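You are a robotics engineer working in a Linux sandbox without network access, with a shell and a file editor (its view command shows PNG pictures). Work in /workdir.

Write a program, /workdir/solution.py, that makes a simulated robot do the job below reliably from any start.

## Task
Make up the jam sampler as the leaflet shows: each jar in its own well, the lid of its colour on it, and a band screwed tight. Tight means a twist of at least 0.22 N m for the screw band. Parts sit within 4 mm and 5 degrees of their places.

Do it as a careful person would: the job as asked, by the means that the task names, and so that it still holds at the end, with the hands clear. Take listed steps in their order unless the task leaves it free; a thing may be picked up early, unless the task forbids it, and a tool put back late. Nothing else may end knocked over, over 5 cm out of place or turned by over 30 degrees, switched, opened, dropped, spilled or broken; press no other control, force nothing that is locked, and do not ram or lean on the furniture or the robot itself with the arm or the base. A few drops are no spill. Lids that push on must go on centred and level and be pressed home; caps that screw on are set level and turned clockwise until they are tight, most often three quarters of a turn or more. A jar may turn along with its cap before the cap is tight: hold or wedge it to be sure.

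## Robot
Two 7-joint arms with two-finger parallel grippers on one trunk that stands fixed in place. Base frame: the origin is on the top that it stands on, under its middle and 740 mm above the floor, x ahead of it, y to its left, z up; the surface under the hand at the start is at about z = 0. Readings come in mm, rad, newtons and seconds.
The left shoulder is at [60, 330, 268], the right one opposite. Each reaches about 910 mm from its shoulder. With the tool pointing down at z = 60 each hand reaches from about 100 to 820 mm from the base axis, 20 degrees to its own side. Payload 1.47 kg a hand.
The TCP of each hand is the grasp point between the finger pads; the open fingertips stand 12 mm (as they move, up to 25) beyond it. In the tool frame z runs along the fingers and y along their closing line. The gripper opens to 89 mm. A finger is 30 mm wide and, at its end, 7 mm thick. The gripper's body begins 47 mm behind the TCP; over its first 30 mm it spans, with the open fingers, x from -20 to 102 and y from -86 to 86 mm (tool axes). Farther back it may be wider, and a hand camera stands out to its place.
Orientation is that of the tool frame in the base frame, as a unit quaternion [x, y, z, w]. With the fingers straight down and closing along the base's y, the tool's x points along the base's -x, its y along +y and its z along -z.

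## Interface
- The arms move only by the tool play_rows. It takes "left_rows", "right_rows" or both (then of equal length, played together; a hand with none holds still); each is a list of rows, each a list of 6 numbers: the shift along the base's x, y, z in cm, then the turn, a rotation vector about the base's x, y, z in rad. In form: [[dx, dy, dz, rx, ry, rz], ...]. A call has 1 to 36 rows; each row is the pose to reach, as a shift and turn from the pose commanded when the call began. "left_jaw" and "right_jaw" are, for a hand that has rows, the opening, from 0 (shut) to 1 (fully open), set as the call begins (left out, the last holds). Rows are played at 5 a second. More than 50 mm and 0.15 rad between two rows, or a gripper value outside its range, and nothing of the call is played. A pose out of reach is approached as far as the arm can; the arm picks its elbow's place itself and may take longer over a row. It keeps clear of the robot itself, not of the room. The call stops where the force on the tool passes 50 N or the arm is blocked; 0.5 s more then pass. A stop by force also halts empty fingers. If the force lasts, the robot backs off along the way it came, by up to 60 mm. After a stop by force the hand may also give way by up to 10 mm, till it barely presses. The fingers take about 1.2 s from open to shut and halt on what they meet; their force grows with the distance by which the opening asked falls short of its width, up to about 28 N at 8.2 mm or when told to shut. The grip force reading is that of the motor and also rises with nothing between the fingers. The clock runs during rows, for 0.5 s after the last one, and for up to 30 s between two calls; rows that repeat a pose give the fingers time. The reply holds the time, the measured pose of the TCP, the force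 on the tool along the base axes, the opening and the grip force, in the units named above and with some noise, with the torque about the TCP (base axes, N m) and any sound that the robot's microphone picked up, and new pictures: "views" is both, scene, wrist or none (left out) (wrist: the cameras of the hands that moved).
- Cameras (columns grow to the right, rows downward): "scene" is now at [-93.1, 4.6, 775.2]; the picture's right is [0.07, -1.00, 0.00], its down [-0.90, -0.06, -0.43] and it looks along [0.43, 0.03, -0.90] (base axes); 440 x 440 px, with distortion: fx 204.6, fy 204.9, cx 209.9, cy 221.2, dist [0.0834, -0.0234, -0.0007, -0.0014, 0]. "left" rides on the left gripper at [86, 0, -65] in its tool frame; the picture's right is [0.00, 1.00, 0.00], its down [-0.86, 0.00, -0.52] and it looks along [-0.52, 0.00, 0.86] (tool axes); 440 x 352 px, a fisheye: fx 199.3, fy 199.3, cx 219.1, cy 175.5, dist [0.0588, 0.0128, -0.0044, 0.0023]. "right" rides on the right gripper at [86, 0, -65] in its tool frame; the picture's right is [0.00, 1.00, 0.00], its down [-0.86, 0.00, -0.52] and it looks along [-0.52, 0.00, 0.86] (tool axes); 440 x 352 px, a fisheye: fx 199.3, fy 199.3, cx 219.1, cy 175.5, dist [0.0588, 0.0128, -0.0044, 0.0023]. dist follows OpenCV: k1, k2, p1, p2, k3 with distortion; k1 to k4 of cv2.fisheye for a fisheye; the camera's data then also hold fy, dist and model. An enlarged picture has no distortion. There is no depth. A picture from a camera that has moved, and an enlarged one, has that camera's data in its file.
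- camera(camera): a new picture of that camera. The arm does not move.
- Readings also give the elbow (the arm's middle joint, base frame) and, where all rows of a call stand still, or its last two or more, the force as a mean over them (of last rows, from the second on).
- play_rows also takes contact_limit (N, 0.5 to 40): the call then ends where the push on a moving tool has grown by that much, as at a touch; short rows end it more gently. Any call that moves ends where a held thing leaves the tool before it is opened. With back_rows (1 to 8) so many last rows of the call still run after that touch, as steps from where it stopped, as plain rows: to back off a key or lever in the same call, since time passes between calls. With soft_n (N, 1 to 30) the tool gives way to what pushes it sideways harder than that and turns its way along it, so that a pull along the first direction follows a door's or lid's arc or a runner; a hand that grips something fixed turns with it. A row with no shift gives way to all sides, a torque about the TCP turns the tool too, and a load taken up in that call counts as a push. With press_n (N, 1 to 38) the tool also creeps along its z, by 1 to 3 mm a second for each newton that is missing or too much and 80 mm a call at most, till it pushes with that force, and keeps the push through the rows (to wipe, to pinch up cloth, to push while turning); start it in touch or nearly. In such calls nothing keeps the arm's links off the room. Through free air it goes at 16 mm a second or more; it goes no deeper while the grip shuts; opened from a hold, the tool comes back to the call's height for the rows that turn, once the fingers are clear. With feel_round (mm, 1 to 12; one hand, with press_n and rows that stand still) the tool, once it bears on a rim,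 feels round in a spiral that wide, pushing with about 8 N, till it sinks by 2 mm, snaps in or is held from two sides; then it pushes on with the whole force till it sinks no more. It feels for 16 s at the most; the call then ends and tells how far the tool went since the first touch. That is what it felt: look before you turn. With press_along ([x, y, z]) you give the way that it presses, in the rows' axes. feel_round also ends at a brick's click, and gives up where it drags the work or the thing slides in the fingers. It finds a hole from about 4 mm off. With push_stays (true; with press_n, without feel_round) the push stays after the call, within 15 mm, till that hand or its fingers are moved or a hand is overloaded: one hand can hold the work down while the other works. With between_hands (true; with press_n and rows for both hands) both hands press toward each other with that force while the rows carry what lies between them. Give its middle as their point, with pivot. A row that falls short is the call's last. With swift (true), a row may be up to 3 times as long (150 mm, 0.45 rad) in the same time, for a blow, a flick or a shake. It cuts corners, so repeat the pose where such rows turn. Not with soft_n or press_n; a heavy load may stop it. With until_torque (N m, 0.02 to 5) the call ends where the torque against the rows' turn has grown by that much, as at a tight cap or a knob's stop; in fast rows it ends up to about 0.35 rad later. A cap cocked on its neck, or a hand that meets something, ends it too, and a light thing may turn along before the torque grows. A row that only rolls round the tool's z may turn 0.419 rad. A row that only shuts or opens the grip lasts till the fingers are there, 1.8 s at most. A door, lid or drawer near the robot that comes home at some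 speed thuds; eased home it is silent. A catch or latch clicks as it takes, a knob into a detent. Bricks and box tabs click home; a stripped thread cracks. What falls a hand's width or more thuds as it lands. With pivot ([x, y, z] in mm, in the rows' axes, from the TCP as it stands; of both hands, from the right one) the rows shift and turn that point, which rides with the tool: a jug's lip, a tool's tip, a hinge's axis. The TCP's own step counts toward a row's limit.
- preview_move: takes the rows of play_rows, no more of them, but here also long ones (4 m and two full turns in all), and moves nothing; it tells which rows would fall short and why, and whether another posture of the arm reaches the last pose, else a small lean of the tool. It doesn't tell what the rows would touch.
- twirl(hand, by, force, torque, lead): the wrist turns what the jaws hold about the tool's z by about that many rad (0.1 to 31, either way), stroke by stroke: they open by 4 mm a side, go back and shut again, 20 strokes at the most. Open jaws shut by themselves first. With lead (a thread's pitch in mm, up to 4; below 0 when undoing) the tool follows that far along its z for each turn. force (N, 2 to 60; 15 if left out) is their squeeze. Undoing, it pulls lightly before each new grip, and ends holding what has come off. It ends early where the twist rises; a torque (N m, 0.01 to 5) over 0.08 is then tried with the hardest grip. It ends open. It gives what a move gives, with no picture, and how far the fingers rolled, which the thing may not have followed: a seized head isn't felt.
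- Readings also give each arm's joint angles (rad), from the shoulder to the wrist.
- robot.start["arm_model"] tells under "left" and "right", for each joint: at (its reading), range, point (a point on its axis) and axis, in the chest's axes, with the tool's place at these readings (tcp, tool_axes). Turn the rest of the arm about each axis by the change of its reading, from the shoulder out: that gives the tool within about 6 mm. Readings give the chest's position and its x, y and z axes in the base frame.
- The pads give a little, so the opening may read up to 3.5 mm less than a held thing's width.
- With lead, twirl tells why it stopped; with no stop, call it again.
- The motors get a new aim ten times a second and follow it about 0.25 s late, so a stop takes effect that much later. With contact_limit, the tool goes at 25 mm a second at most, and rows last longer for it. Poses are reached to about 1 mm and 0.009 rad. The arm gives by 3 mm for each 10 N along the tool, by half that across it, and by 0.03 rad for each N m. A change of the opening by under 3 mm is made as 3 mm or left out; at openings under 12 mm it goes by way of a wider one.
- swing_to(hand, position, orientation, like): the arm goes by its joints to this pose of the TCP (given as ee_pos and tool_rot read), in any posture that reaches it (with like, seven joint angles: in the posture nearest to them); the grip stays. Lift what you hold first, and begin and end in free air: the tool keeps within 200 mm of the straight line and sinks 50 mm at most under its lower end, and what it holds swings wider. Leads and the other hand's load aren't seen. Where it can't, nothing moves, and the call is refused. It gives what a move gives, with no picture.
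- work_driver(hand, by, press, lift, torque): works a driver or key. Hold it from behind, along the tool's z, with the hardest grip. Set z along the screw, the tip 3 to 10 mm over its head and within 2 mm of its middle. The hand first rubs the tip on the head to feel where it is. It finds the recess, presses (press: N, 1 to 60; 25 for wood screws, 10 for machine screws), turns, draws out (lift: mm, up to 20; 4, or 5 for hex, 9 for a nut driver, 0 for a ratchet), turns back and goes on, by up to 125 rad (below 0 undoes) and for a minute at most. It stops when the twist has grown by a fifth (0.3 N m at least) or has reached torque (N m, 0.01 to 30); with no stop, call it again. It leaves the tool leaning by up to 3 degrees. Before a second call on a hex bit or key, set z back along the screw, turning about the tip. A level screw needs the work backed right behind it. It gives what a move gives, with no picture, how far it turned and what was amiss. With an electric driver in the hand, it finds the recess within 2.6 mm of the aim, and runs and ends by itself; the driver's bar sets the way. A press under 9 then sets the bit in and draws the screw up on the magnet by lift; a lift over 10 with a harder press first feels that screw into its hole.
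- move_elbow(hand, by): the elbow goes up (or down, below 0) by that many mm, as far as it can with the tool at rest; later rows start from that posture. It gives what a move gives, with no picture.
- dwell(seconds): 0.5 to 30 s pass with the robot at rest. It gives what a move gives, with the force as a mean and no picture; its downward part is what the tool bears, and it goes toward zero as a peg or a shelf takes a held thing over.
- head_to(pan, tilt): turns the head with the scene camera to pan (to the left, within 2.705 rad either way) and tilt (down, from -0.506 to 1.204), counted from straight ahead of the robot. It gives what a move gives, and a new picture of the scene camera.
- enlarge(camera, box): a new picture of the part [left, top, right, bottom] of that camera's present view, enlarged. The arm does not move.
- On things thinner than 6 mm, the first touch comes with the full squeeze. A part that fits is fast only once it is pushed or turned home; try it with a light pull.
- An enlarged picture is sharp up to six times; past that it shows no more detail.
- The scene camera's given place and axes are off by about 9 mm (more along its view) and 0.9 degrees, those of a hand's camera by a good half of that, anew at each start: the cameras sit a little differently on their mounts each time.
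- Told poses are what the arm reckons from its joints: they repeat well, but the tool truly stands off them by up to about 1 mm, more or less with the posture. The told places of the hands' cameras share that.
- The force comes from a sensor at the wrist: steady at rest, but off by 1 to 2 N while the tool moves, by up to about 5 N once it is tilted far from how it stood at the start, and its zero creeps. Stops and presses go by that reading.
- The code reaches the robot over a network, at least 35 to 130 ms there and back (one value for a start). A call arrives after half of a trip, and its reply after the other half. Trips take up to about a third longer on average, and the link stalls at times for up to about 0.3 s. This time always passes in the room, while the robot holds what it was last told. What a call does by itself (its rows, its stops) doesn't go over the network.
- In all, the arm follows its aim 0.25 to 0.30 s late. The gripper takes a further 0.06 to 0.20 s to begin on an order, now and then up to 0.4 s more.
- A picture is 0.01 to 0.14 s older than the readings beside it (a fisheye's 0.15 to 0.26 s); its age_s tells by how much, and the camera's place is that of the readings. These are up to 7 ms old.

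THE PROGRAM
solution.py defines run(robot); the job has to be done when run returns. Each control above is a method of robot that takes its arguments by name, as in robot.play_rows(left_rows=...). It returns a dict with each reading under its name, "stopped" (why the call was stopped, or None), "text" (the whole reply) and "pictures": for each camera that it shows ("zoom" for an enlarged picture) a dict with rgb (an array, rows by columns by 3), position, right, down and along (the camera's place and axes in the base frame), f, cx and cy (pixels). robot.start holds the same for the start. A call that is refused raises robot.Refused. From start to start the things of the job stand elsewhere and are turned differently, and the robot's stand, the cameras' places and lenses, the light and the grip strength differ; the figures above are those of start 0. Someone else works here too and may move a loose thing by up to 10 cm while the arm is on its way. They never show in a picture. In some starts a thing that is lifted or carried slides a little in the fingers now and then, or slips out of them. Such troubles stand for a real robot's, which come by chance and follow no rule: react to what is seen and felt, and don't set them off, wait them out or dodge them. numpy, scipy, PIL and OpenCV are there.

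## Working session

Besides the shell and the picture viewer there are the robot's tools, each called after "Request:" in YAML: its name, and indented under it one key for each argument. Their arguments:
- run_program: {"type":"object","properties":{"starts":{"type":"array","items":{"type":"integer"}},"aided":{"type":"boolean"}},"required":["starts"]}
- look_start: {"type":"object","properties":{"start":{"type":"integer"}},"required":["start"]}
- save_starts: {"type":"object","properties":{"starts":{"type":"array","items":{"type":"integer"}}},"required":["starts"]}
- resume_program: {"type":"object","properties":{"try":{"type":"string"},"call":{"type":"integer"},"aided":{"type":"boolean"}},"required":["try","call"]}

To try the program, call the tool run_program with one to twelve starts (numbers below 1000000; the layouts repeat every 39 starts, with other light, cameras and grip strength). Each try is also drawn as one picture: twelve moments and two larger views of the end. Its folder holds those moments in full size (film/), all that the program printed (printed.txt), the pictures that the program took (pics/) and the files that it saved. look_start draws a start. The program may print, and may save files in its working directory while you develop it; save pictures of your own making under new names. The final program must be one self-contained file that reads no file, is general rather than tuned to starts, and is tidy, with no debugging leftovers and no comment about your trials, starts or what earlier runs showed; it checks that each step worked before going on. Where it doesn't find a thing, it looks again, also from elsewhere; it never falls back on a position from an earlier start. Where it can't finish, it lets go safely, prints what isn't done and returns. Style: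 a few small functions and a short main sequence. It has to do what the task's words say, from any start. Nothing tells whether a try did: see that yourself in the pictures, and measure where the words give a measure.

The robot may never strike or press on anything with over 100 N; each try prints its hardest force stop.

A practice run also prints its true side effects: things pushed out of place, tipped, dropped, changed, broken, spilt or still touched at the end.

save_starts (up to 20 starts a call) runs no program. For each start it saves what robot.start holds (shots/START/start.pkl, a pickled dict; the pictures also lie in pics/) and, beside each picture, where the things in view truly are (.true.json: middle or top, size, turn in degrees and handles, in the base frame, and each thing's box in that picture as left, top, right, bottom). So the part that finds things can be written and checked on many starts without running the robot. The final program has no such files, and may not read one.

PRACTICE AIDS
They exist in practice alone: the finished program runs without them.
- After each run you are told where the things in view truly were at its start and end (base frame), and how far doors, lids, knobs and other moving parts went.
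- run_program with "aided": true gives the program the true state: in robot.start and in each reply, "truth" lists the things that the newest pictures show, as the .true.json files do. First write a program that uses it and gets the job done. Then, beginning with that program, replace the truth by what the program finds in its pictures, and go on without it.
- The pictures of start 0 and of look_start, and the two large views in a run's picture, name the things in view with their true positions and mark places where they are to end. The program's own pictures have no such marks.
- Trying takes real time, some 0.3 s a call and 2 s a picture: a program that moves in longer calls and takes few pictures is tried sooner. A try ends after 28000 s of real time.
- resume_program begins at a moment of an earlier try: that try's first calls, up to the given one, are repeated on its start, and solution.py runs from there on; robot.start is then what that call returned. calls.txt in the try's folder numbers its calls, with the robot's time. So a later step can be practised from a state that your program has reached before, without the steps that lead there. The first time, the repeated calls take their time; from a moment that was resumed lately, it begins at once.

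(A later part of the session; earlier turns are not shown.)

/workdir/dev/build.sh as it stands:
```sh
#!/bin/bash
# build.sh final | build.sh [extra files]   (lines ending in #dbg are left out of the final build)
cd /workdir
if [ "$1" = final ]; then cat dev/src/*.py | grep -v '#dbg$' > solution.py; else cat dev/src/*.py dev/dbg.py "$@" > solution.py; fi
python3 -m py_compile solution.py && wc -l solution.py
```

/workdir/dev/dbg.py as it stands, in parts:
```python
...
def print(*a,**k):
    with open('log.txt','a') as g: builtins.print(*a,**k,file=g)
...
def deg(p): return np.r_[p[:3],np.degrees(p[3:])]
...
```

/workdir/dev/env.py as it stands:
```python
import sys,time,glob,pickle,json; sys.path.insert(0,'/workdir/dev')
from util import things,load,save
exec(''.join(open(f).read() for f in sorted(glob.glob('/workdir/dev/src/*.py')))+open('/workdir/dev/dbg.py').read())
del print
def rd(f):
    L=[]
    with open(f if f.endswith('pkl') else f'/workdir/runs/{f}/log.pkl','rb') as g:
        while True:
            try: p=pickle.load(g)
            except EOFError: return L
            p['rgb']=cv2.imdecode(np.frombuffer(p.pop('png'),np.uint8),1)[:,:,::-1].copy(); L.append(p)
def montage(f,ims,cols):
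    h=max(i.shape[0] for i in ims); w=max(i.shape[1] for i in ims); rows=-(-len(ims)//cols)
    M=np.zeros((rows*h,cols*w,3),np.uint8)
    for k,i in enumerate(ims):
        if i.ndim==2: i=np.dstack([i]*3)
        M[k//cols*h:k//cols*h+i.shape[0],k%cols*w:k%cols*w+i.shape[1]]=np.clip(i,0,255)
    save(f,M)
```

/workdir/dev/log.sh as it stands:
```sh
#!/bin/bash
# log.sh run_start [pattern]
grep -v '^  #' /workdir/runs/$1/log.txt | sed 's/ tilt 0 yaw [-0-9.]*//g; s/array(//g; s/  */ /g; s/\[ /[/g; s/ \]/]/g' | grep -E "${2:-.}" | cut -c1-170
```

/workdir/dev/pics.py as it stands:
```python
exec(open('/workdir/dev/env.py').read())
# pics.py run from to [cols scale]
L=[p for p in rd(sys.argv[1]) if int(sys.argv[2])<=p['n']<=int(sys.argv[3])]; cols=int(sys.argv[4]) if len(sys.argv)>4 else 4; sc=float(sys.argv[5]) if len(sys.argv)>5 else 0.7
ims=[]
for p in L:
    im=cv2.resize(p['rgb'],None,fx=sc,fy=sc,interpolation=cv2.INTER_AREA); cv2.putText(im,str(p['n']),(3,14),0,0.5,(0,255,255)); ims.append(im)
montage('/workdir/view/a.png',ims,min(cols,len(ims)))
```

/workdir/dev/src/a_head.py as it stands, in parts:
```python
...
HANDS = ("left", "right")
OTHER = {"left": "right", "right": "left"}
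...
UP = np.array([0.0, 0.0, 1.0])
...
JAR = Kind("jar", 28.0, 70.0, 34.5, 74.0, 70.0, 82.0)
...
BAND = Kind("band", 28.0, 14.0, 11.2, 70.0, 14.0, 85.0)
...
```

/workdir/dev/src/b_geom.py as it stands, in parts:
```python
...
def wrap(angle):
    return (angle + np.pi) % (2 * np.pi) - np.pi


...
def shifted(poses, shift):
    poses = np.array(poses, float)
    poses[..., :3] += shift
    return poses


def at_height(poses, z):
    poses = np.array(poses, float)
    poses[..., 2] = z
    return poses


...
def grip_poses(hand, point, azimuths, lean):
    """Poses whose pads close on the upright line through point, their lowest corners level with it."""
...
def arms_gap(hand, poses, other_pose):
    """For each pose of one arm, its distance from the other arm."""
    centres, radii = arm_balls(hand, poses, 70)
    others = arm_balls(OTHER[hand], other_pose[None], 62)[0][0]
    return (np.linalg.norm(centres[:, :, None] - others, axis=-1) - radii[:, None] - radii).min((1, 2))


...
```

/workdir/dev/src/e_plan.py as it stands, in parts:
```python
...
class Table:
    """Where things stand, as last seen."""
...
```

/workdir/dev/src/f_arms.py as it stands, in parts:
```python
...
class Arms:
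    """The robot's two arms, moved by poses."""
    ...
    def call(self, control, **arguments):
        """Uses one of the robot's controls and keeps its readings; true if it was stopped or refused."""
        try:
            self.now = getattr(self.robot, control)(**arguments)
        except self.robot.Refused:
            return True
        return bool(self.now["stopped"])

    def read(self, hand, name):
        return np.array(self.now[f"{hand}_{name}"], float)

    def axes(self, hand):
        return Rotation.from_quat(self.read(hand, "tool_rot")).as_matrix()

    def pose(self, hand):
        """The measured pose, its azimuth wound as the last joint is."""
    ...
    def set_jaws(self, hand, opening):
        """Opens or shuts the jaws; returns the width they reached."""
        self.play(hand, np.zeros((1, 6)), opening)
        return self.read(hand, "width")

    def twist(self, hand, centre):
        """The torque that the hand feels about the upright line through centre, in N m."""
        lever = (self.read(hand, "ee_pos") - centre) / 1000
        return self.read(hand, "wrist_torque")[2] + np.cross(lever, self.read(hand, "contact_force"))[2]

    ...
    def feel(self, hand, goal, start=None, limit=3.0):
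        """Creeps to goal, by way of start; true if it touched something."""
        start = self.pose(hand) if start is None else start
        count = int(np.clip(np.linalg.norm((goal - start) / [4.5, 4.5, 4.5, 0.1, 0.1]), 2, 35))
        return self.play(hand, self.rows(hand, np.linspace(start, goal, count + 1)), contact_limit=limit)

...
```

```bash
cd /workdir; cat dev/calls.sh; dev/log.sh 024_start0 | grep -v '^loose' | cut -c1-150 | head -30; for s in 6 7 24 33; do echo "##### $s"; dev/log.sh 024_start$s | sed -n '/= tighten red$/,$p' | cut -c1-130|grep -v ^Done; done
```

```text
#!/bin/bash
# calls.sh run_start from to
awk -v a=$2 -v b=$3 '/^  #/{n=substr($1,2)+0} n>=a&&n<=b' /workdir/runs/$1/log.txt | sed 's/ tilt 0 yaw/ yaw/g; s/array(//g; s/  */ /g; s/\[ /[/g; s/ \]/]/g' | cut -c1-${4:-190}
calibrated left [324.8 70.8 4.7] [1.4 0. -9.5] [0.1 -0.1 -0.2] 0.94
calibrated right [322.8 70.5 4.7] [4.7 -3.9 1.] [0.1 -0.2 -0.1] 0.96
===== jar red
plan left [190.6 77.1 58. -60. 0.]
locate jar red [190.6 77.1 70.] 1.00 [0.6 -2.9 0.] [-0. 0.] 1.00 T[-1.1 -0.2 -0.]
gripped [0.6 0.3 0.] 0.98 T[-1.8 -0.5 -0.]
well [-2.4 -0.2 -0.] 0.94
well [-1.3 -0.5 0.] 0.88
follow [4.6 1. -0.] [340.8 200.1 28.] [338.2 -58.2 28.]
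===== jar red
===== jar red
===== jar red
===== jar red
===== jar red
===== jar red
===== jar red
Stopped: the jar could not be brought to its place. Not done: red jar in its well; purple jar in its well; orange jar in its well; green jar in its we
##### 6
===== tighten red
tighten plan right 14.8 [149. -207. 98.2 140. 48.] [175.7 -211.3 58. 0. 50.]
jar [2.4 1.7 0.] 0.92 T[0.5 -0.4 -0.]
twist 0.08 T[-0.5 0.6 4.] tilt 1 yaw 39.0 T[-0.5 0.6 -0.] tilt 1 yaw 23.0
twist 0.12 T[-1.5 1.6 4.] tilt 1 yaw 38.0 T[-1.5 0.6 -0.] tilt 1 yaw 22.0
twist -0.04 T[-0.5 1.6 4.] tilt 1 yaw 37.0 T[-0.5 0.6 1.] tilt 1 yaw 22.0
twist -0.24 T[0.5 0.6 4.] tilt 1 yaw 37.0 T[-0.5 0.6 1.] tilt 1 yaw 22.0
twist -0.10 T[0.5 0.6 4.] tilt 1 yaw 35.0 T[0.5 0.6 1.] tilt 1 yaw 21.0
twist -0.04 T[0.5 0.6 4.] tilt 1 yaw 34.0 T[0.5 0.6 -0.] tilt 1 yaw 20.0
twist -0.09 T[1.5 0.6 4.] tilt 1 yaw 34.0 T[0.5 0.6 -0.] tilt 1 yaw 20.0
twist -0.06 T[1.5 0.6 4.] tilt 1 yaw 33.0 T[0.5 0.6 -0.] tilt 1 yaw 19.0
tighten plan left 22.7 [154.7 -209.8 99. 70. 35.] [168. -227.9 58. -50. 50.]
jar [1.5 0.9 0.] 0.98 T[1.4 0.4 -0.]
tighten plan right 23.2 [153.3 -209.9 99. 120. 35.] [175.7 -211.3 58. 0. 50.]
jar [3. 1.6 0.] 0.94 T[-0.1 -0.3 -0.]
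tighten plan left 39.2 [157.5 -205.5 98.2 60. 48.] [168. -227.9 58. -50. 50.]
jar [1.4 0.5 0.] 0.83 T[1.5 0.9 -0.]
tighten plan right 39.3 [160.4 -213.6 98.2 -20. 48.] [148.6 -196.1 59. -250. 38.]
jar [2.2 0.5 0.] 0.94 T[0.7 0.8 -0.]
Stopped: the band could not be turned tight. Not done: band of the red jar tight; band of the purple jar tight; band of the orange
##### 7
===== tighten red
tighten plan left 6.4 [269.4 422. 98.2 120. 48.] [278.3 401. 59. -70. 38.]
jar [-0.6 0.7 0.] 0.96 T[0.9 -0.9 -0.]
tighten plan left 7.5 [272.8 422.9 98.2 90. 48.] [278.3 401. 59. -70. 38.]
jar [-0.8 0.6 0.] 0.98 T[1. -0.8 -0.]
tighten plan left 7.6 [272. 417.7 99. 120. 35.] [278.3 401. 59. -70. 38.]
jar [-0.7 0.6 0.] 0.98 T[0.9 -0.9 -0.]
tighten plan right 9.9 [273.1 415.7 98.9 -60. 28.] [266.3 434. 58.6 110. 44.]
jar [-0.6 -0.1 0.] 0.94 T[0.8 -0.1 -0.]
twist -0.06 T[-0.2 -0.1 4.] T[-0.2 -0.1 -0.]
twist 0.01 T[-0.2 -0.1 4.] T[-0.2 -0.1 -0.]
twist -0.06 T[-0.2 -0.1 4.] T[-0.2 -0.1 -0.]
twist 0.07 T[-0.2 0.9 4.] T[-0.2 0.9 -0.]
twist -0.10 T[-0.2 0.9 3.] T[-0.2 0.9 -0.]
twist -0.00 T[-0.2 0.9 3.] T[-0.2 0.9 -0.]
twist -0.06 T[-0.2 0.9 4.] T[-0.2 0.9 -0.]
twist 0.04 T[-1.2 0.9 3.] T[-0.2 0.9 -0.]
tighten plan left 10.5 [272.8 417.9 99. 90. 35.] [279.2 398.6 58.6 -70. 44.]
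jar [-1.8 1.4 0.] 0.98 T[1. -0.7 -0.]
tighten plan left 24.7 [274.7 419.6 98.8 60. 42.] [269.5 397.7 58.6 -100. 44.]
jar [-1.7 1.3 0.] 0.98 T[0.9 -0.6 -0.]
Stopped: the band could not be turned tight. Not done: band of the red jar tight; band of the purple jar tight; band of the orange
##### 24
===== tighten red
tighten plan right 3.8 [337.7 82.3 98.8 210. 42.] [353.2 98.7 58.6 50. 44.]
jar [1.7 0.3 0.] 0.98 T[0.2 0.4 -0.]
twist -0.11 T[0.2 0.4 3.] T[0.2 0.4 -0.]
twist 0.03 T[0.2 0.4 3.] T[0.2 0.4 -0.]
twist -0.04 T[0.2 0.4 3.] T[0.2 0.4 -0.]
twist 0.04 T[0.2 1.4 4.] tilt 1 yaw 93.0 T[0.2 1.4 -0.] tilt 1 yaw -44.0
twist -0.00 T[0.2 1.4 4.] T[0.2 1.4 -0.]
twist -0.08 T[-0.8 1.4 4.] T[-0.8 1.4 -0.]
twist 0.06 T[-0.8 1.4 4.] T[-0.8 0.4 -0.]
twist 0.02 T[-0.8 1.4 4.] T[-0.8 0.4 -0.]
tighten plan right 4.4 [343.6 81.3 98.8 -50. 42.] [341.1 103.1 58.6 90. 44.]
jar [0.7 1.2 0.] 0.96 T[0.2 0.5 -0.]
twist -0.05 T[1.2 -1.5 4.] tilt 1 yaw 88.0 T[1.2 -1.5 -0.] tilt 1 yaw -48.0
twist -0.19 T[1.2 -0.5 4.] tilt 1 yaw 86.0 T[2.2 -0.5 -0.] tilt 1 yaw -49.0
twist -0.30 T[2.2 -0.5 4.] tilt 1 yaw 86.0 T[2.2 -0.5 -0.] tilt 1 yaw -50.0
twist 0.10 T[2.2 -0.5 4.] tilt 1 yaw 84.0 T[2.2 -0.5 -0.] tilt 1 yaw -52.0
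twist -0.03 T[2.2 -0.5 4.] tilt 1 yaw 83.0 T[2.2 -0.5 1.] tilt 1 yaw -53.0
twist -0.08 T[2.2 -0.5 4.] T[2.2 -0.5 -0.]
twist 0.19 T[3.2 -0.5 4.] T[2.2 -0.5 -0.]
twist 0.09 T[1.2 0.5 4.] T[1.2 0.5 -0.]
tighten plan right 4.5 [341.2 83.7 98.9 -80. 28.] [341.1 103.1 58.6 90. 44.]
jar [2.8 1.1 0.] 0.94 T[0.1 0.6 -0.]
twist -0.16 T[0.1 -0.4 3.] T[0.1 -0.4 -0.]
twist -0.08 T[0.1 -0.4 3.] T[0.1 -0.4 -0.]
twist 0.02 T[0.1 -0.4 3.] T[0.1 -0.4 -0.]
twist -0.03 T[-0.9 0.6 3.] T[-0.9 0.6 -0.]
twist -0.03 T[-0.9 0.6 4.] T[-0.9 0.6 -0.]
twist 0.00 T[-0.9 0.6 4.] T[-0.9 0.6 -0.]
twist 0.08 T[-0.9 0.6 4.] T[-1.9 0.6 -0.]
twist -0.02 T[-1.9 1.6 4.] T[-1.9 0.6 -0.]
tighten plan right 4.6 [340.6 83.9 98.9 210. 28.] [353.2 98.7 58.6 50. 44.]
jar [1.1 1.3 0.] 0.98 T[-0.2 0.4 -0.]
twist 0.14 T[-0.2 0.4 3.] T[-0.2 0.4 -0.]
twist -0.02 T[-0.2 0.4 3.] T[-0.2 0.4 -0.]
twist 0.12 T[-0.2 0.4 4.] T[-0.2 0.4 -0.]
twist 0.00 T[-0.2 0.4 4.] T[-0.2 0.4 -0.]
twist 0.13 T[-0.2 0.4 4.] T[-0.2 0.4 -0.]
twist 0.08 T[-0.2 0.4 4.] T[-0.2 0.4 -0.]
twist -0.12 T[-0.2 0.4 3.] T[-0.2 0.4 -0.]
twist 0.05 T[-0.2 1.4 4.] T[-0.2 1.4 -0.]
tighten plan right 5.4 [341.5 83.8 98.9 -50. 28.] [341.1 103.1 58.6 90. 44.]
jar [0.6 2.5 0.] 0.90 T[0.3 0.2 -0.]
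twist -0.11 T[1.3 -3.8 4.] tilt 1 yaw 56.0 T[1.3 -3.8 -0.] tilt 1 yaw -77.0
twist -0.09 T[2.3 -2.8 4.] tilt 1 yaw 56.0 T[3.3 -2.8 -0.] tilt 1 yaw -78.0
twist -0.09 T[3.3 -1.8 4.] T[3.3 -2.8 -0.]
twist -0.00 T[3.3 -1.8 3.] T[3.3 -2.8 -0.]
twist -0.08 T[3.3 -1.8 3.] T[3.3 -1.8 -0.]
twist -0.01 T[3.3 -1.8 3.] T[3.3 -1.8 -0.]
twist -0.14 T[3.3 -1.8 3.] T[3.3 -1.8 -0.]
twist -0.20 T[3.3 -1.8 3.] T[3.3 -1.8 -0.]
tighten plan left 5.7 [341.1 90.9 98.2 90. 48.] [341.1 68. 59. -90. 38.]
jar [4.5 2.2 0.] 0.98 T[-0.6 -0.5 -0.]
Stopped: the band could not be turned tight. Not done: band of the red jar tight; band of the purple jar tight; band of the orange
##### 33
===== tighten red
tighten plan left 3.2 [365.3 -129.7 98.8 100. 42.] [369.2 -152.1 58.6 -80. 44.]
jar [2.1 -0.1 0.] 0.94 T[-0. 1.6 -0.]
twist -0.04 T[-0. 1.6 3.] T[-0. 1.6 -0.]
twist 0.00 T[-0. 1.6 4.] T[-0. 1.6 -0.]
twist 0.03 T[-0. 1.6 3.] T[-0. 1.6 -0.]
twist 0.01 T[-0. 1.6 4.] T[-0. 1.6 -0.]
twist 0.04 T[-0. 1.6 4.] T[-0. 1.6 -0.]
twist -0.02 T[-0. 1.6 4.] T[-0. 1.6 -0.]
twist 0.04 T[-0. 1.6 4.] T[-0. 1.6 -0.]
twist 0.01 T[-0. 0.6 4.] tilt 1 yaw -137.0 T[-0. 1.6 -0.] tilt 1 yaw -160.0
tighten plan left 3.8 [367.3 -129.9 98.8 70. 42.] [365.9 -152.4 58.6 -90. 44.]
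jar [1.9 0.1 0.] 0.96 T[0.2 1.4 -0.]
twist 0.00 T[0.2 1.4 4.] T[0.2 1.4 -0.]
twist -0.02 T[0.2 1.4 4.] T[0.2 1.4 -0.]
twist 0.11 T[0.2 1.4 4.] T[0.2 1.4 -0.]
twist 0.10 T[0.2 1.4 4.] T[0.2 1.4 -0.]
twist 0.01 T[0.2 1.4 4.] T[0.2 1.4 -0.]
twist -0.02 T[0.2 1.4 4.] T[0.2 1.4 -0.]
twist -0.11 T[0.2 1.4 4.] T[0.2 1.4 -0.]
twist 0.11 T[0.2 0.4 4.] tilt 1 yaw -144.0 T[0.2 1.4 -0.] tilt 1 yaw -166.0
tighten plan left 4.3 [365.8 -133. 98.9 100. 28.] [365.9 -152.4 58.6 -90. 44.]
jar [2.3 0.2 0.] 0.96 T[-0.2 1.3 -0.]
tighten plan right 4.3 [367.3 -137.2 98.8 -70. 42.] [372.4 -115.9 58.6 70. 44.]
jar [0.4 0.8 0.] 0.96 T[1.7 0.7 -0.]
twist -0.07 T[-0.3 -1.3 4.] tilt 1 yaw -146.0 T[0.7 -0.3 1.] tilt 1 yaw -168.0
twist 0.03 T[0.7 -0.3 4.] tilt 1 yaw -146.0 T[1.7 -0.3 -0.] tilt 1 yaw -169.0
twist -0.04 T[1.7 -0.3 4.] tilt 1 yaw -147.0 T[1.7 0.7 -0.] tilt 1 yaw -169.0
twist -0.09 T[1.7 -0.3 4.] tilt 1 yaw -148.0 T[1.7 0.7 -0.] tilt 1 yaw -170.0
twist -0.08 T[2.7 -0.3 4.] tilt 1 yaw -148.0 T[2.7 0.7 -0.] tilt 1 yaw -170.0
twist 0.15 T[2.7 -0.3 4.] tilt 1 yaw -149.0 T[2.7 0.7 -0.] tilt 1 yaw -171.0
twist 0.10 T[2.7 -0.3 4.] tilt 1 yaw -150.0 T[2.7 0.7 -0.] tilt 1 yaw -172.0
twist -0.02 T[2.7 -0.3 4.] tilt 1 yaw -150.0 T[2.7 0.7 1.] tilt 1 yaw -173.0
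tighten plan right 4.6 [365.8 -134.2 98.9 -100. 28.] [372.4 -115.9 58.6 70. 44.]
jar [1.8 1.5 0.] 0.96 T[1.3 0.1 -0.]
twist -0.06 T[0.3 0.1 3.] T[0.3 0.1 -0.]
twist 0.03 T[0.3 0.1 4.] T[0.3 0.1 -0.]
twist 0.04 T[0.3 0.1 4.] T[0.3 0.1 -0.]
twist -0.02 T[0.3 1.1 3.] T[0.3 0.1 -0.]
twist -0.07 T[0.3 1.1 3.] T[0.3 1.1 -0.]
twist -0.12 T[0.3 1.1 4.] T[0.3 1.1 -0.]
twist 0.09 T[0.3 1.1 3.] T[0.3 1.1 -0.]
twist -0.08 T[0.3 1.1 3.] T[0.3 1.1 -0.]
tighten plan left 5.2 [362.9 -136.1 98.8 -140. 42.] [378. -119.1 58.6 50. 44.]
jar [2.9 2.1 0.] 0.98 T[-0.9 0.5 -0.]
twist 0.08 T[-0.9 -0.5 3.] T[-0.9 -0.5 -0.]
twist 0.07 T[-0.9 -0.5 3.] T[-0.9 -0.5 -0.]
twist 0.14 T[-0.9 -0.5 3.] T[-0.9 -0.5 -0.]
twist 0.08 T[-0.9 -0.5 3.] T[-0.9 -0.5 -0.]
twist -0.12 T[-0.9 0.5 3.] T[-0.9 0.5 -0.]
twist 0.01 T[-0.9 0.5 3.] T[-0.9 0.5 -0.]
twist 0.08 T[-0.9 0.5 3.] T[-0.9 0.5 -0.]
twist -0.05 T[-0.9 0.5 3.] T[-0.9 0.5 -0.]
Stopped: the band could not be turned tight. Not done: band of the red jar tight; band of the purple jar tight; band of the orange
```

```bash
cd /workdir; f() { sed -n '/= tighten red$/,$p' runs/$1/log.txt | head -$2 | sed 's/q \[[^]]*\]//; s/  */ /g; s/\[ /[/g; s/ \]/]/g' | cut -c1-200; }; f 024_start24 32; echo; dev/calls.sh 024_start0 56 72 220 | sed 's/q \[[^]]*\]//'; ls runs/024_start0 runs/024_start0/film
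```

```text
===== tighten red
tighten plan right 3.8 [337.7 82.3 98.8 210. 42.] [353.2 98.7 58.6 50. 44.]
 #357 t646 r n30 [337.9 82.2 175.5] -150/42.0 F [0.1 -0.1 -0.2] Tz 0.01 w 66.4 right_jaw=0.74 
jar [1.7 0.3 0.] 0.98 T[0.2 0.4 -0.] tilt 0 yaw -40.0
 #360 t652 r n17 [339.5 83.1 99.2] -150/42.1 F [-0.1 0. 0.2] Tz -0.01 w 66.4 act_limit=6 
 #362 t657 l n25 [386.4 136.4 108.8] 50/44.0 F [-0.8 -0.2 0.2] Tz 0.04 w 69.9 left_jaw=0.79 
 #363 t661 l n16 [354.3 98.6 58.9] 50/44.0 F [-0.8 0.3 0.3] Tz 0.07 w 69.9 act_limit=6 
 #364 t663 l n1 [355. 98.9 58.7] 50/44.1 F [-0.2 0. 0.1] Tz 0.0 w 56.0 left_jaw=0.00 
 #365 t665 r n1 [339. 82.4 99.8] -150/42.2 F [-0.2 -0.6 2.5] Tz 0.13 w 56.4 right_jaw=0.00 
 #366 t667 r n29 [338.7 82.7 99.8] -152/42.1 F [-0.1 0.1 0.8] Tz -0.12 w 56.4 il_torque=0.40 row 5 (right hand): the torque grew by the amount asked; the commanded pose is now the measured one
twist -0.11 T[0.2 0.4 3.] tilt 0 yaw 96.0 T[0.2 0.4 -0.] tilt 0 yaw -41.0
 #367 t668 r n1 [338.7 82.8 99.8] -152/42.1 F [0.3 0.2 -0.4] Tz -0.01 w 66.4 right_jaw=0.74 
 #368 t670 r n3 [339.4 82.8 98.8] -150/42.1 F [-0.4 -0.2 0.3] Tz 0.02 w 66.4 act_limit=6 
 #369 t672 r n1 [339.2 82.9 99.3] -150/42.0 F [-0.3 -1.2 2.3] Tz 0.19 w 56.4 right_jaw=0.00 
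 #370 t673 r n29 [338.9 83.2 99.2] -151/42.0 F [0.5 -0.2 0.8] Tz 0.05 w 56.4 il_torque=0.40 row 4 (right hand): the torque grew by the amount asked; the commanded pose is now the measured one
twist 0.03 T[0.2 0.4 3.] tilt 0 yaw 95.0 T[0.2 0.4 -0.] tilt 0 yaw -42.0
 #371 t674 r n1 [338.5 83.3 99.5] -151/42.0 F [0.2 0. 0.1] Tz 0.01 w 66.4 right_jaw=0.74 
 #372 t675 r n3 [340.1 81.8 98.4] -150/42.0 F [0.3 -0.2 -0.5] Tz 0.02 w 66.4 act_limit=6 
 #373 t677 r n1 [339.5 82.6 99.3] -150/41.9 F [-2.3 -0.8 2.9] Tz -0.09 w 56.4 right_jaw=0.00 
 #374 t679 r n29 [339. 82.8 99.2] -152/42.1 F [-0.6 1.4 0.5] Tz -0.01 w 56.4 il_torque=0.40 row 4 (right hand): the torque grew by the amount asked; the commanded pose is now the measured one
twist -0.04 T[0.2 0.4 3.] tilt 0 yaw 94.0 T[0.2 0.4 -0.] tilt 0 yaw -43.0
 #375 t680 r n1 [340.8 80.9 97.6] -152/42.0 F [2.6 -1.2 -1.6] Tz -0.08 w 65.7 right_jaw=0.74 
 #376 t681 r n3 [337.9 84.4 100.7] -150/42.3 F [0.1 0.1 -0.1] Tz 0.0 w 66.4 act_limit=6 
 #377 t683 r n1 [338.7 83.2 100.6] -150/42.2 F [0.4 -3.8 1.3] Tz -0.09 w 56.4 right_jaw=0.00 
 #378 t691 r n29 [335.1 83.6 100.4] -164/41.6 F [0.4 -0.9 0.6] Tz 0.03 w 55.6 il_torque=0.40 row 21 (right hand): the torque grew by the amount asked; the commanded pose is now the measured on
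twist 0.04 T[0.2 1.4 4.] tilt 1 yaw 93.0 T[0.2 1.4 -0.] tilt 1 yaw -44.0
 #379 t692 r n1 [335. 83.4 100.7] -164/41.7 F [0.1 -1.1 1.4] Tz 0.01 w 65.7 right_jaw=0.74 
 #380 t693 r n3 [338.9 83. 98.2] -150/42.0 F [0.3 -0.4 0.1] Tz 0.05 w 65.7 act_limit=6 
 #381 t695 r n1 [338.8 83.3 98.5] -150/41.8 F [-1.8 0. 0.] Tz 0.1 w 56.0 right_jaw=0.00 
 #382 t696 r n29 [338.6 83.3 98.5] -151/42.0 F [-0.8 0.3 0.] Tz 0.05 w 56.0 il_torque=0.40 row 4 (right hand): the torque grew by the amount asked; the commanded pose is now the measured one
twist -0.00 T[0.2 1.4 4.] tilt 0 yaw 91.0 T[0.2 1.4 -0.] tilt 0 yaw -45.0
 #383 t697 r n1 [338.7 83.2 98.5] -151/42.0 F [0.2 0.1 0.1] Tz 0.0 w 66.4 right_jaw=0.74 

 #57 t102 l n28 [190.4 76.6 130.2] -60/-0.1 F [-0.2 0.1 0.2] Tz 0.0 w 74.0  left_jaw=0.83 
locate jar red [190.6 77.1 70.] 1.00 [0.6 -2.9 0.] [-0. 0.] 1.00 T[-1.1 -0.2 -0.] yaw -139.0
 #60 t108 l n17 [191.3 73.9 58.1] -60/0.1 F [-0.2 -0.1 0.2] Tz -0.01 w 74.0  act_limit=5 
 #61 t110 l n1 [190.9 74.2 57.8] -60/0.1 F [-0.5 0.4 0.6] Tz -0.01 w 54.8  left_jaw=0.00 
gripped [0.6 0.3 0.] 0.98 T[-1.8 -0.5 -0.] yaw -139.0
 #65 t113 l n12 [209.5 82.3 177.] -57/-0.1 F [-0.1 -0.3 0.1] Tz -0.01 w 20.0  row 6 (left hand): the held thing left the tool; the commanded pose is now the measured one
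 #66 t114 l n1 [209.4 81.9 176.8] -57/-0.1 F [-0.2 0. 0.1] Tz -0.01 w 74.0  left_jaw=0.83 
 #67 t116 l n5 [209.4 82.3 240.3] -57/-0.1 F [-0.3 0.1 0.] Tz -0.02 w 88.8  left_jaw=1.00 
 #70 t118 l n6 [323.1 70.5 262.3] -40/0.2 F [-0.3 0.1 0.2] Tz -0.01 w 88.8  
well [-2.4 -0.2 -0.] 0.94
well [-1.3 -0.5 0.] 0.88
follow [4.6 1. -0.] [340.8 200.1 28.] [338.2 -58.2 28.]
===== jar red
runs/024_start0:
calls.txt
film
film.png
log.pkl
log.txt
pics
printed.txt
solution.py

runs/024_start0/film:
00_0s.png
01_21s.png
02_45s.png
03_69s.png
04_102s.png
05_126s.png
06_166s.png
07_196s.png
08_245s.png
09_290s.png
10_366s.png
11_408s.png
```

View /workdir/runs/024_start0/film.png

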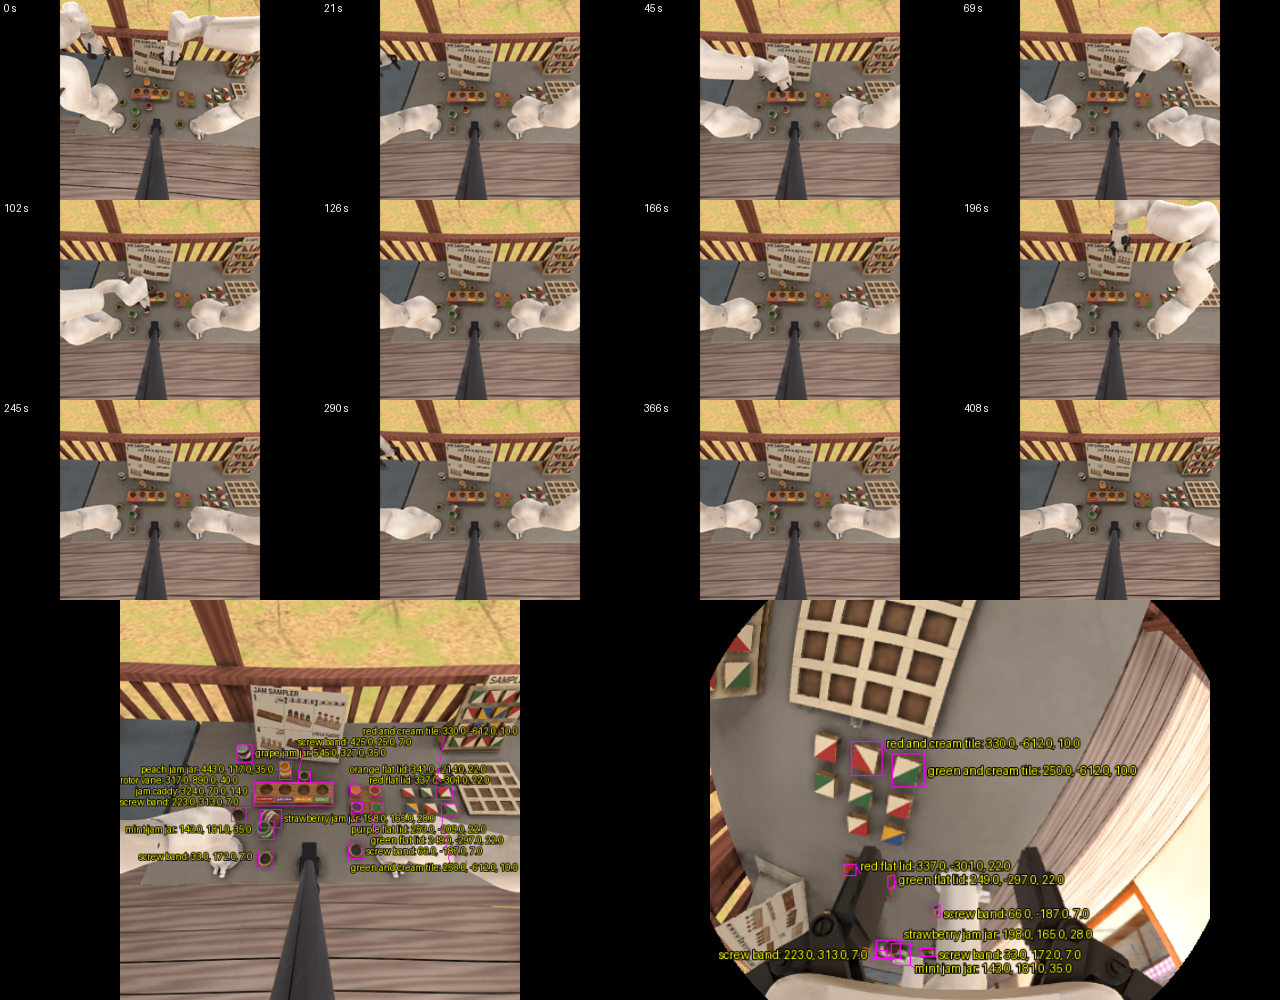

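```bash
cd /workdir; cat runs/024_start0/printed.txt | head; sed -n 60,68p runs/024_start0/calls.txt | cut -c1-400
```

```text
60 107.7 s play_rows
61 109.7 s play_rows
62 110.7 s dwell
63 110.8 s enlarge
64 110.9 s preview_move
65 112.6 s play_rows
66 114.4 s play_rows
67 116.0 s play_rows
68 116.0 s camera
```

```bash
cd /workdir; cat > dev/x_twist.py <<'E'

def _run(robot):
    arms=Arms(robot,Table()); hand=max(HANDS,key=lambda h:arms.pose(h)[2]); other=OTHER[hand]
    turn=arms.pose(hand); centre=turn[:3]+arms.axes(hand)@[15,0,22.5]
    def T():
        r=robot.camera(camera=hand); o=[]
        for k in (BAND,JAR):
            x=min([x for x in r['truth'] if x['name'].endswith(k.name)],key=lambda x:np.hypot(*(np.array(x['centre'][:2])-centre[:2]))); o.append(x['yaw'])
        return o,(o[0]-o[1])%360
    print(T())
    for stroke in range(2):
        arms.call("dwell",seconds=0.5); slack=arms.twist(hand,centre); s2=arms.twist(other,centre)
        arms.set_jaws(hand,0); print('X shut %.2f %.2f'%(arms.twist(hand,centre)-slack,arms.twist(other,centre)-s2))
        for i in range(10):
            arms.turn(hand,centre,0.02*(stroke+1),0.025)
            print('X %.2f %.2f'%(arms.twist(hand,centre)-slack,arms.twist(other,centre)-s2),'%.1f'%np.degrees(arms.pose(hand)[3]-turn[3]),arms.read(hand,'width'),T() if i%3==0 else '', 'SOUND' if 'sound' in arms.now['text'] else '')
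        arms.call("dwell",seconds=1); print('X dwell %.2f %.2f'%(arms.twist(hand,centre)-slack,arms.twist(other,centre)-s2))
        arms.set_jaws(hand,66); arms.feel(hand,turn,limit=6)
    print(arms.now['text'])
E
dev/build.sh dev/x_twist.py; dev/calls.sh 024_start33 0 900 | grep -A8 'tighten red$' | cut -c1-60
```

```text
1239 solution.py
===== tighten red
tighten plan left 3.2 [365.3 -129.7 98.8 100. 42.] [369.2 -1
 #351 t643 l n34 [365.2 -129.7 175.3] 100/41.8 F [-0.7 -0.5 
jar [2.1 -0.1 0.] 0.94 T[-0. 1.6 -0.] yaw -154.0
 #354 t648 l n17 [367.1 -129.8 98.5] 100/41.8 F [-0.7 -0.4 -
 #356 t653 r n21 [379.3 -199.8 109.1] -80/43.9 F [0.1 -0.7 -
 #357 t657 r n16 [371.1 -152.1 58.9] -80/44.0 F [0. -0.2 0.]
 #358 t659 r n1 [370.8 -152.6 58.9] -80/44.1 F [-2.5 -0.7 1.
 #359 t661 l n1 [367.6 -129.4 99.2] 100/42.1 F [-1.1 1. 3.] 
```

Request:
resume_program:
  try: "024_start24"
  call: 364
  aided: true

```text
start 24: the program ran to its end; ended at 697 s after 39 calls; force stops 0; side effects: js jar0 is still touched; picture: runs/025_start24/film.png
truly, at the start (base frame, mm): jam caddy middle [286.0, -33.0, 14.0], turned -109.0 degrees; strawberry jam jar middle [313.0, 232.0, 35.0], turned -15.0 degrees; red flat lid middle [259.0, -400.0, 22.0], turned 152.0 degrees; grape jam jar middle [316.0, 334.0, 35.0], turned 7.0 degrees; purple flat lid middle [224.0, -280.0, 22.0], turned 152.0 degrees; peach jam jar middle [200.0, 420.0, 35.0], turned 30.0 degrees; orange flat lid middle [301.0, -322.0, 22.0], turned 152.0 degrees; mint jam jar middle [417.0, 387.0, 35.0], turned -157.0 degrees; green flat lid middle [182.0, -358.0, 22.0], turned 152.0 degrees; screw band middle [561.0, -293.0, 7.0], turned 106.0 degrees; screw band middle [526.0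, -444.0, 7.0], turned 56.0 degrees; screw band middle [107.0, 115.0, 7.0], turned -87.0 degrees; screw band middle [184.0, 222.0, 7.0], turned 129.0 degrees; sampler leaflet middle [573.0, 91.0, 133.0], turned -92.0 degrees; lid rest middle [241.0, -340.0, 10.0], turned -118.0 degrees
truly, at the end (base frame, mm): jam caddy middle [288.0, -30.0, 14.0], turned -110.0 degrees; strawberry jam jar middle [345.0, 87.0, 47.0], turned -41.0 degrees; red flat lid middle [345.0, 87.0, 82.0], turned -155.0 degrees; grape jam jar middle [317.0, 6.0, 47.0], turned -66.0 degrees; purple flat lid middle [317.0, 6.0, 82.0], turned 173.0 degrees; peach jam jar middle [286.0, -74.0, 47.0], turned -86.0 degrees; orange flat lid middle [286.0, -74.0, 82.0], turned -165.0 degrees; mint jam jar middle [259.0, -156.0, 47.0], turned 110.0 degrees; green flat lid middle [259.0, -156.0, 82.0], turned -151.0 degrees; screw band middle [286.0, -74.0, 78.0], turned 143.0 degrees; screw band middle [259.0, -156.0, 78.0], turned 92.0 degrees; screw band middle [317.0, 6.0, 78.0], turned -94.0 degrees; screw band middle [345.0, 87.0, 79.0], turned 94.0 degrees; sampler leaflet middle [573.0, 91.0, 133.0], turned -92.0 degrees
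```

```bash
cd /workdir; grep -v '^  #' runs/025_start24/log.txt | cut -c1-400; grep '^  #' runs/025_start24/log.txt | sed 's/q \[[^]]*\]//; s/  */ /g' | head -14
```

```text
([98.0, -41.0], 139.0)
X shut 0.14 -0.11
X 0.32 -0.26 -0.8 56.4 ([97.0, -41.0], 138.0) 
X 0.37 -0.28 -1.6 56.4  
X 0.50 -0.45 -2.6 56.4  
X 0.48 -0.43 -3.7 56.4 ([96.0, -41.0], 137.0) 
X 0.42 -0.40 -4.9 56.4  
X 0.39 -0.35 -6.4 56.0  
X 0.37 -0.30 -7.6 56.0 ([96.0, -41.0], 137.0) 
X 0.43 -0.37 -8.2 56.0  
X 0.41 -0.33 -9.8 55.6  
X 0.53 -0.45 -10.8 55.6 ([96.0, -41.0], 137.0) 
X dwell 0.53 -0.45
X shut 0.13 -0.09
X 0.59 -0.58 -1.8 56.4 ([95.0, -42.0], 137.0) 
X 0.67 -0.70 -3.8 56.4  
X 0.66 -0.60 -6.0 56.4  
X 0.53 -0.50 -8.5 56.0 ([95.0, -41.0], 136.0) 
X 0.53 -0.45 -10.6 56.0  
X 0.69 -0.57 -12.8 55.6  
X 0.94 -0.86 -14.7 55.2 ([94.0, -42.0], 136.0) 
X 1.15 -1.06 -16.6 55.6  
X 1.17 -1.13 -18.6 55.6  
X 1.25 -1.18 -20.9 56.0 ([93.0, -43.0], 136.0) 
X dwell 1.20 -1.16
time: 696.9
left_ee_pos: [357.1, 101.1, 58.4]
left_tool_rot: [0.84, 0.388, -0.344, 0.16]
left_contact_force: [0.4, 2.2, 0.2]
left_wrist_torque: [-0.04, -0.02, -0.04]
left_width: 56.0
left_grip_force: 27.5
left_joint angles: [-0.003, 0.271, 0.304, 2.367, 0.756, 1.019, 0.597]
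left_elbow: [186.9, 315.0, 536.9]
right_ee_pos: [339.4, 88.3, 101.4]
right_tool_rot: [-0.073, 0.93, 0.03, 0.36]
right_contact_force: [-0.3, -0.7, 2.0]
right_wrist_torque: [-0.02, 0.19, 0.04]
right_width: 65.7
right_grip_force: 1.0
right_joint angles: [0.866, 0.195, 0.279, 2.334, -1.396, 0.651, -0.983]
right_elbow: [118.1, -239.1, 545.9]
right joints allow a turn about the tool's z of: [4.014, -2.094]
chest position: [0.0, -0.0, 268.1]
chest axes: [[1.0, 0.0, 0.0], [0.0, 1.0, 0.0], [0.0, 0.0, 1.0]]
head pan, tilt: [0.002, 1.1]
stopped in row 3 (right hand): the force on the tool changed by as much as was asked (hand on the other arm); the commanded pose now lies on the row's line, as far along as the tool got
 #3 t666 r n1 [339.1 82.4 99.7] -149/42.2 F [-0.3 -0.9 2.2] Tz 0.13 w 56.4 right_jaw=0.00 
 #4 t667 r n1 [338.9 82.6 99.7] -150/42.2 F [ 0.3 -1.2 2.5] Tz 0.3 w 56.4 
 #6 t668 r n1 [338.9 82.7 99.7] -151/42.2 F [-0.8 -1.6 2.9] Tz 0.35 w 56.4 
 #7 t669 r n1 [338.8 82.9 99.6] -152/42.2 F [-0.9 -2.1 3. ] Tz 0.48 w 56.4 
 #8 t669 r n1 [338.6 82.9 99.8] -153/42.1 F [-1. -2. 3.2] Tz 0.46 w 56.4 
 #10 t670 r n1 [338.2 82.8 99.7] -155/42.0 F [-1.2 -2.2 3.5] Tz 0.4 w 56.4 
 #11 t671 r n1 [337.5 82.8 99.5] -156/41.9 F [-1.6 -2.6 4. ] Tz 0.37 w 56.0 
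 #12 t672 r n1 [337.1 82.9 99.5] -157/41.7 F [-2.6 -3.3 4.6] Tz 0.34 w 56.0 
 #14 t673 r n1 [336.7 82.8 99.6] -158/41.8 F [-3.4 -5. 5.4] Tz 0.39 w 56.0 
 #15 t674 r n1 [336.3 83. 99.7] -159/41.5 F [-4.5 -5.7 5.9] Tz 0.37 w 55.6 
 #16 t674 r n1 [335.7 82.6 99.6] -160/41.6 F [-4. -5.8 6.1] Tz 0.48 w 55.6 
 #19 t678 r n1 [335.2 82.4 99.8] -161/41.6 F [-0.1 -1.2 0.8] Tz 0.03 w 65.7 right_jaw=0.74 
 #20 t679 r n3 [342.5 84.9 99.7] -150/42.6 F [-1.7 -0.8 3.6] Tz 0.05 w 66.4 act_limit=6 
 #22 t682 r n1 [341.5 84.4 101.1] -150/42.4 F [-3.7 -4.7 6.3] Tz 0.18 w 56.4 right_jaw=0.00 
```

```bash
cd /workdir; cat > dev/x_twist.py <<'E'

def _run(robot):
    arms=Arms(robot,Table()); hand=max(HANDS,key=lambda h:arms.pose(h)[2]); other=OTHER[hand]
    turn=arms.pose(hand); centre=turn[:3]+arms.axes(hand)@[15,0,22.5]; hold=arms.pose(other)
    a0=turn[3]+wrap(hold[3]+np.pi-turn[3])
    arms.set_jaws(hand,62)
    for h in HANDS: robot.enlarge(camera=h,box=[110,90,330,310])
    for lean,off in ((42,-20),(42,-40),(42,0),(28,0),(28,-20),(35,-20),(48,-20)):
        p=grip_poses(hand,at_height(centre,72),[a0+np.radians(off)],np.radians(lean))[0]; p[3]=a0+np.radians(off)
        arms.feel(hand,shifted(arms.pose(hand),25*UP),limit=20)
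        arms.feel(hand,shifted(p,15*UP),limit=6); arms.feel(hand,shifted(p,15*UP),limit=6)
        arms.feel(hand,shifted(p,-25*UP),shifted(p,15*UP),limit=2.5)
        q=arms.pose(hand)
        print('X',lean,off,deg(q-p),'model gap %.1f'%arms_gap(hand,q[None],hold)[0],arms.now['stopped'])
        if off==0: robot.enlarge(camera=hand,box=[110,90,330,310])
E
dev/build.sh dev/x_twist.py
```

```text
1235 solution.py
```

Request:
resume_program:
  try: "024_start24"
  call: 364
  aided: true

```text
start 24: the program ran to its end; ended at 710 s after 33 calls; force stops 0; side effects: js jar0 is still touched; picture: runs/026_start24/film.png
truly, at the start (base frame, mm): jam caddy middle [286.0, -33.0, 14.0], turned -109.0 degrees; strawberry jam jar middle [313.0, 232.0, 35.0], turned -15.0 degrees; red flat lid middle [259.0, -400.0, 22.0], turned 152.0 degrees; grape jam jar middle [316.0, 334.0, 35.0], turned 7.0 degrees; purple flat lid middle [224.0, -280.0, 22.0], turned 152.0 degrees; peach jam jar middle [200.0, 420.0, 35.0], turned 30.0 degrees; orange flat lid middle [301.0, -322.0, 22.0], turned 152.0 degrees; mint jam jar middle [417.0, 387.0, 35.0], turned -157.0 degrees; green flat lid middle [182.0, -358.0, 22.0], turned 152.0 degrees; screw band middle [561.0, -293.0, 7.0], turned 106.0 degrees; screw band middle [526.0, -444.0, 7.0], turned 56.0 degrees; screw band middle [107.0, 115.0, 7.0], turned -87.0 degrees; screw band middle [184.0, 222.0, 7.0], turned 129.0 degrees; sampler leaflet middle [573.0, 91.0, 133.0], turned -92.0 degrees; lid rest middle [241.0, -340.0, 10.0], turned -118.0 degrees
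truly, at the end (base frame, mm): jam caddy middle [286.0, -33.0, 14.0], turned -109.0 degrees; strawberry jam jar middle [343.0, 85.0, 47.0], turned -41.0 degrees; red flat lid middle [343.0, 86.0, 82.0], turned -154.0 degrees; grape jam jar middle [315.0, 4.0, 47.0], turned -66.0 degrees; purple flat lid middle [315.0, 4.0, 82.0], turned 173.0 degrees; peach jam jar middle [284.0, -76.0, 47.0], turned -86.0 degrees; mint jam jar middle [257.0, -159.0, 47.0], turned 110.0 degrees; green flat lid middle [257.0, -159.0, 82.0], turned -151.0 degrees; screw band middle [284.0, -76.0, 78.0], turned 143.0 degrees; screw band middle [257.0, -159.0, 78.0], turned 92.0 degrees; screw band middle [315.0, 4.0, 78.0], turned -94.0 degrees; screw band middle [343.0, 85.0, 78.0], turned 98.0 degrees; sampler leaflet middle [573.0, 91.0, 133.0], turned -92.0 degrees; lid rest middle [241.0, -340.0, 10.0], turned -118.0 degrees
```

```bash
cd /workdir; grep -v '^  #' runs/026_start24/log.txt | cut -c1-200; python3 dev/pics.py 026_start24 0 100 4 0.6
```

```text
X 42 -20 [-0.   0.3  0.7  0.2  0. ] model gap 4.0 stopped in row 6 (right hand): the force on the tool changed by as much as was asked (hand on the other arm); the commanded pose now lies on the row's
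X 42 -40 [-0.2  0.2 13.5  0.  -0.2] model gap 3.8 stopped in row 3 (right hand): the force on the tool changed by as much as was asked (hand on the other arm); the commanded pose now lies on the row's
X 42 0 [-0.5  0.6 -9.6  0.4 -0.3] model gap 2.5 stopped in row 8 (right hand): the force on the tool changed by as much as was asked (hand on the other arm); the commanded pose now lies on the row's l
X 28 0 [ 0.1 -0.1 -4.1 -0.1  0.2] model gap 2.8 stopped in row 7 (right hand): the force on the tool changed by as much as was asked (hand on the other arm); the commanded pose now lies on the row's l
X 28 -20 [ 1.2 -0.7  2.9 -0.2  0.2] model gap 6.2 stopped in row 5 (right hand): the force on the tool changed by as much as was asked (hand on the other arm); the commanded pose now lies on the row's
X 35 -20 [-0.2  1.1  3.5  0.1  0. ] model gap 4.6 stopped in row 5 (right hand): the force on the tool changed by as much as was asked (hand on the other arm); the commanded pose now lies on the row's
X 48 -20 [ 1.4 -1.1 -0.1 -0.3  0. ] model gap 4.7 stopped in row 6 (right hand): the force on the tool changed by as much as was asked (hand on the other arm); the commanded pose now lies on the row's
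```

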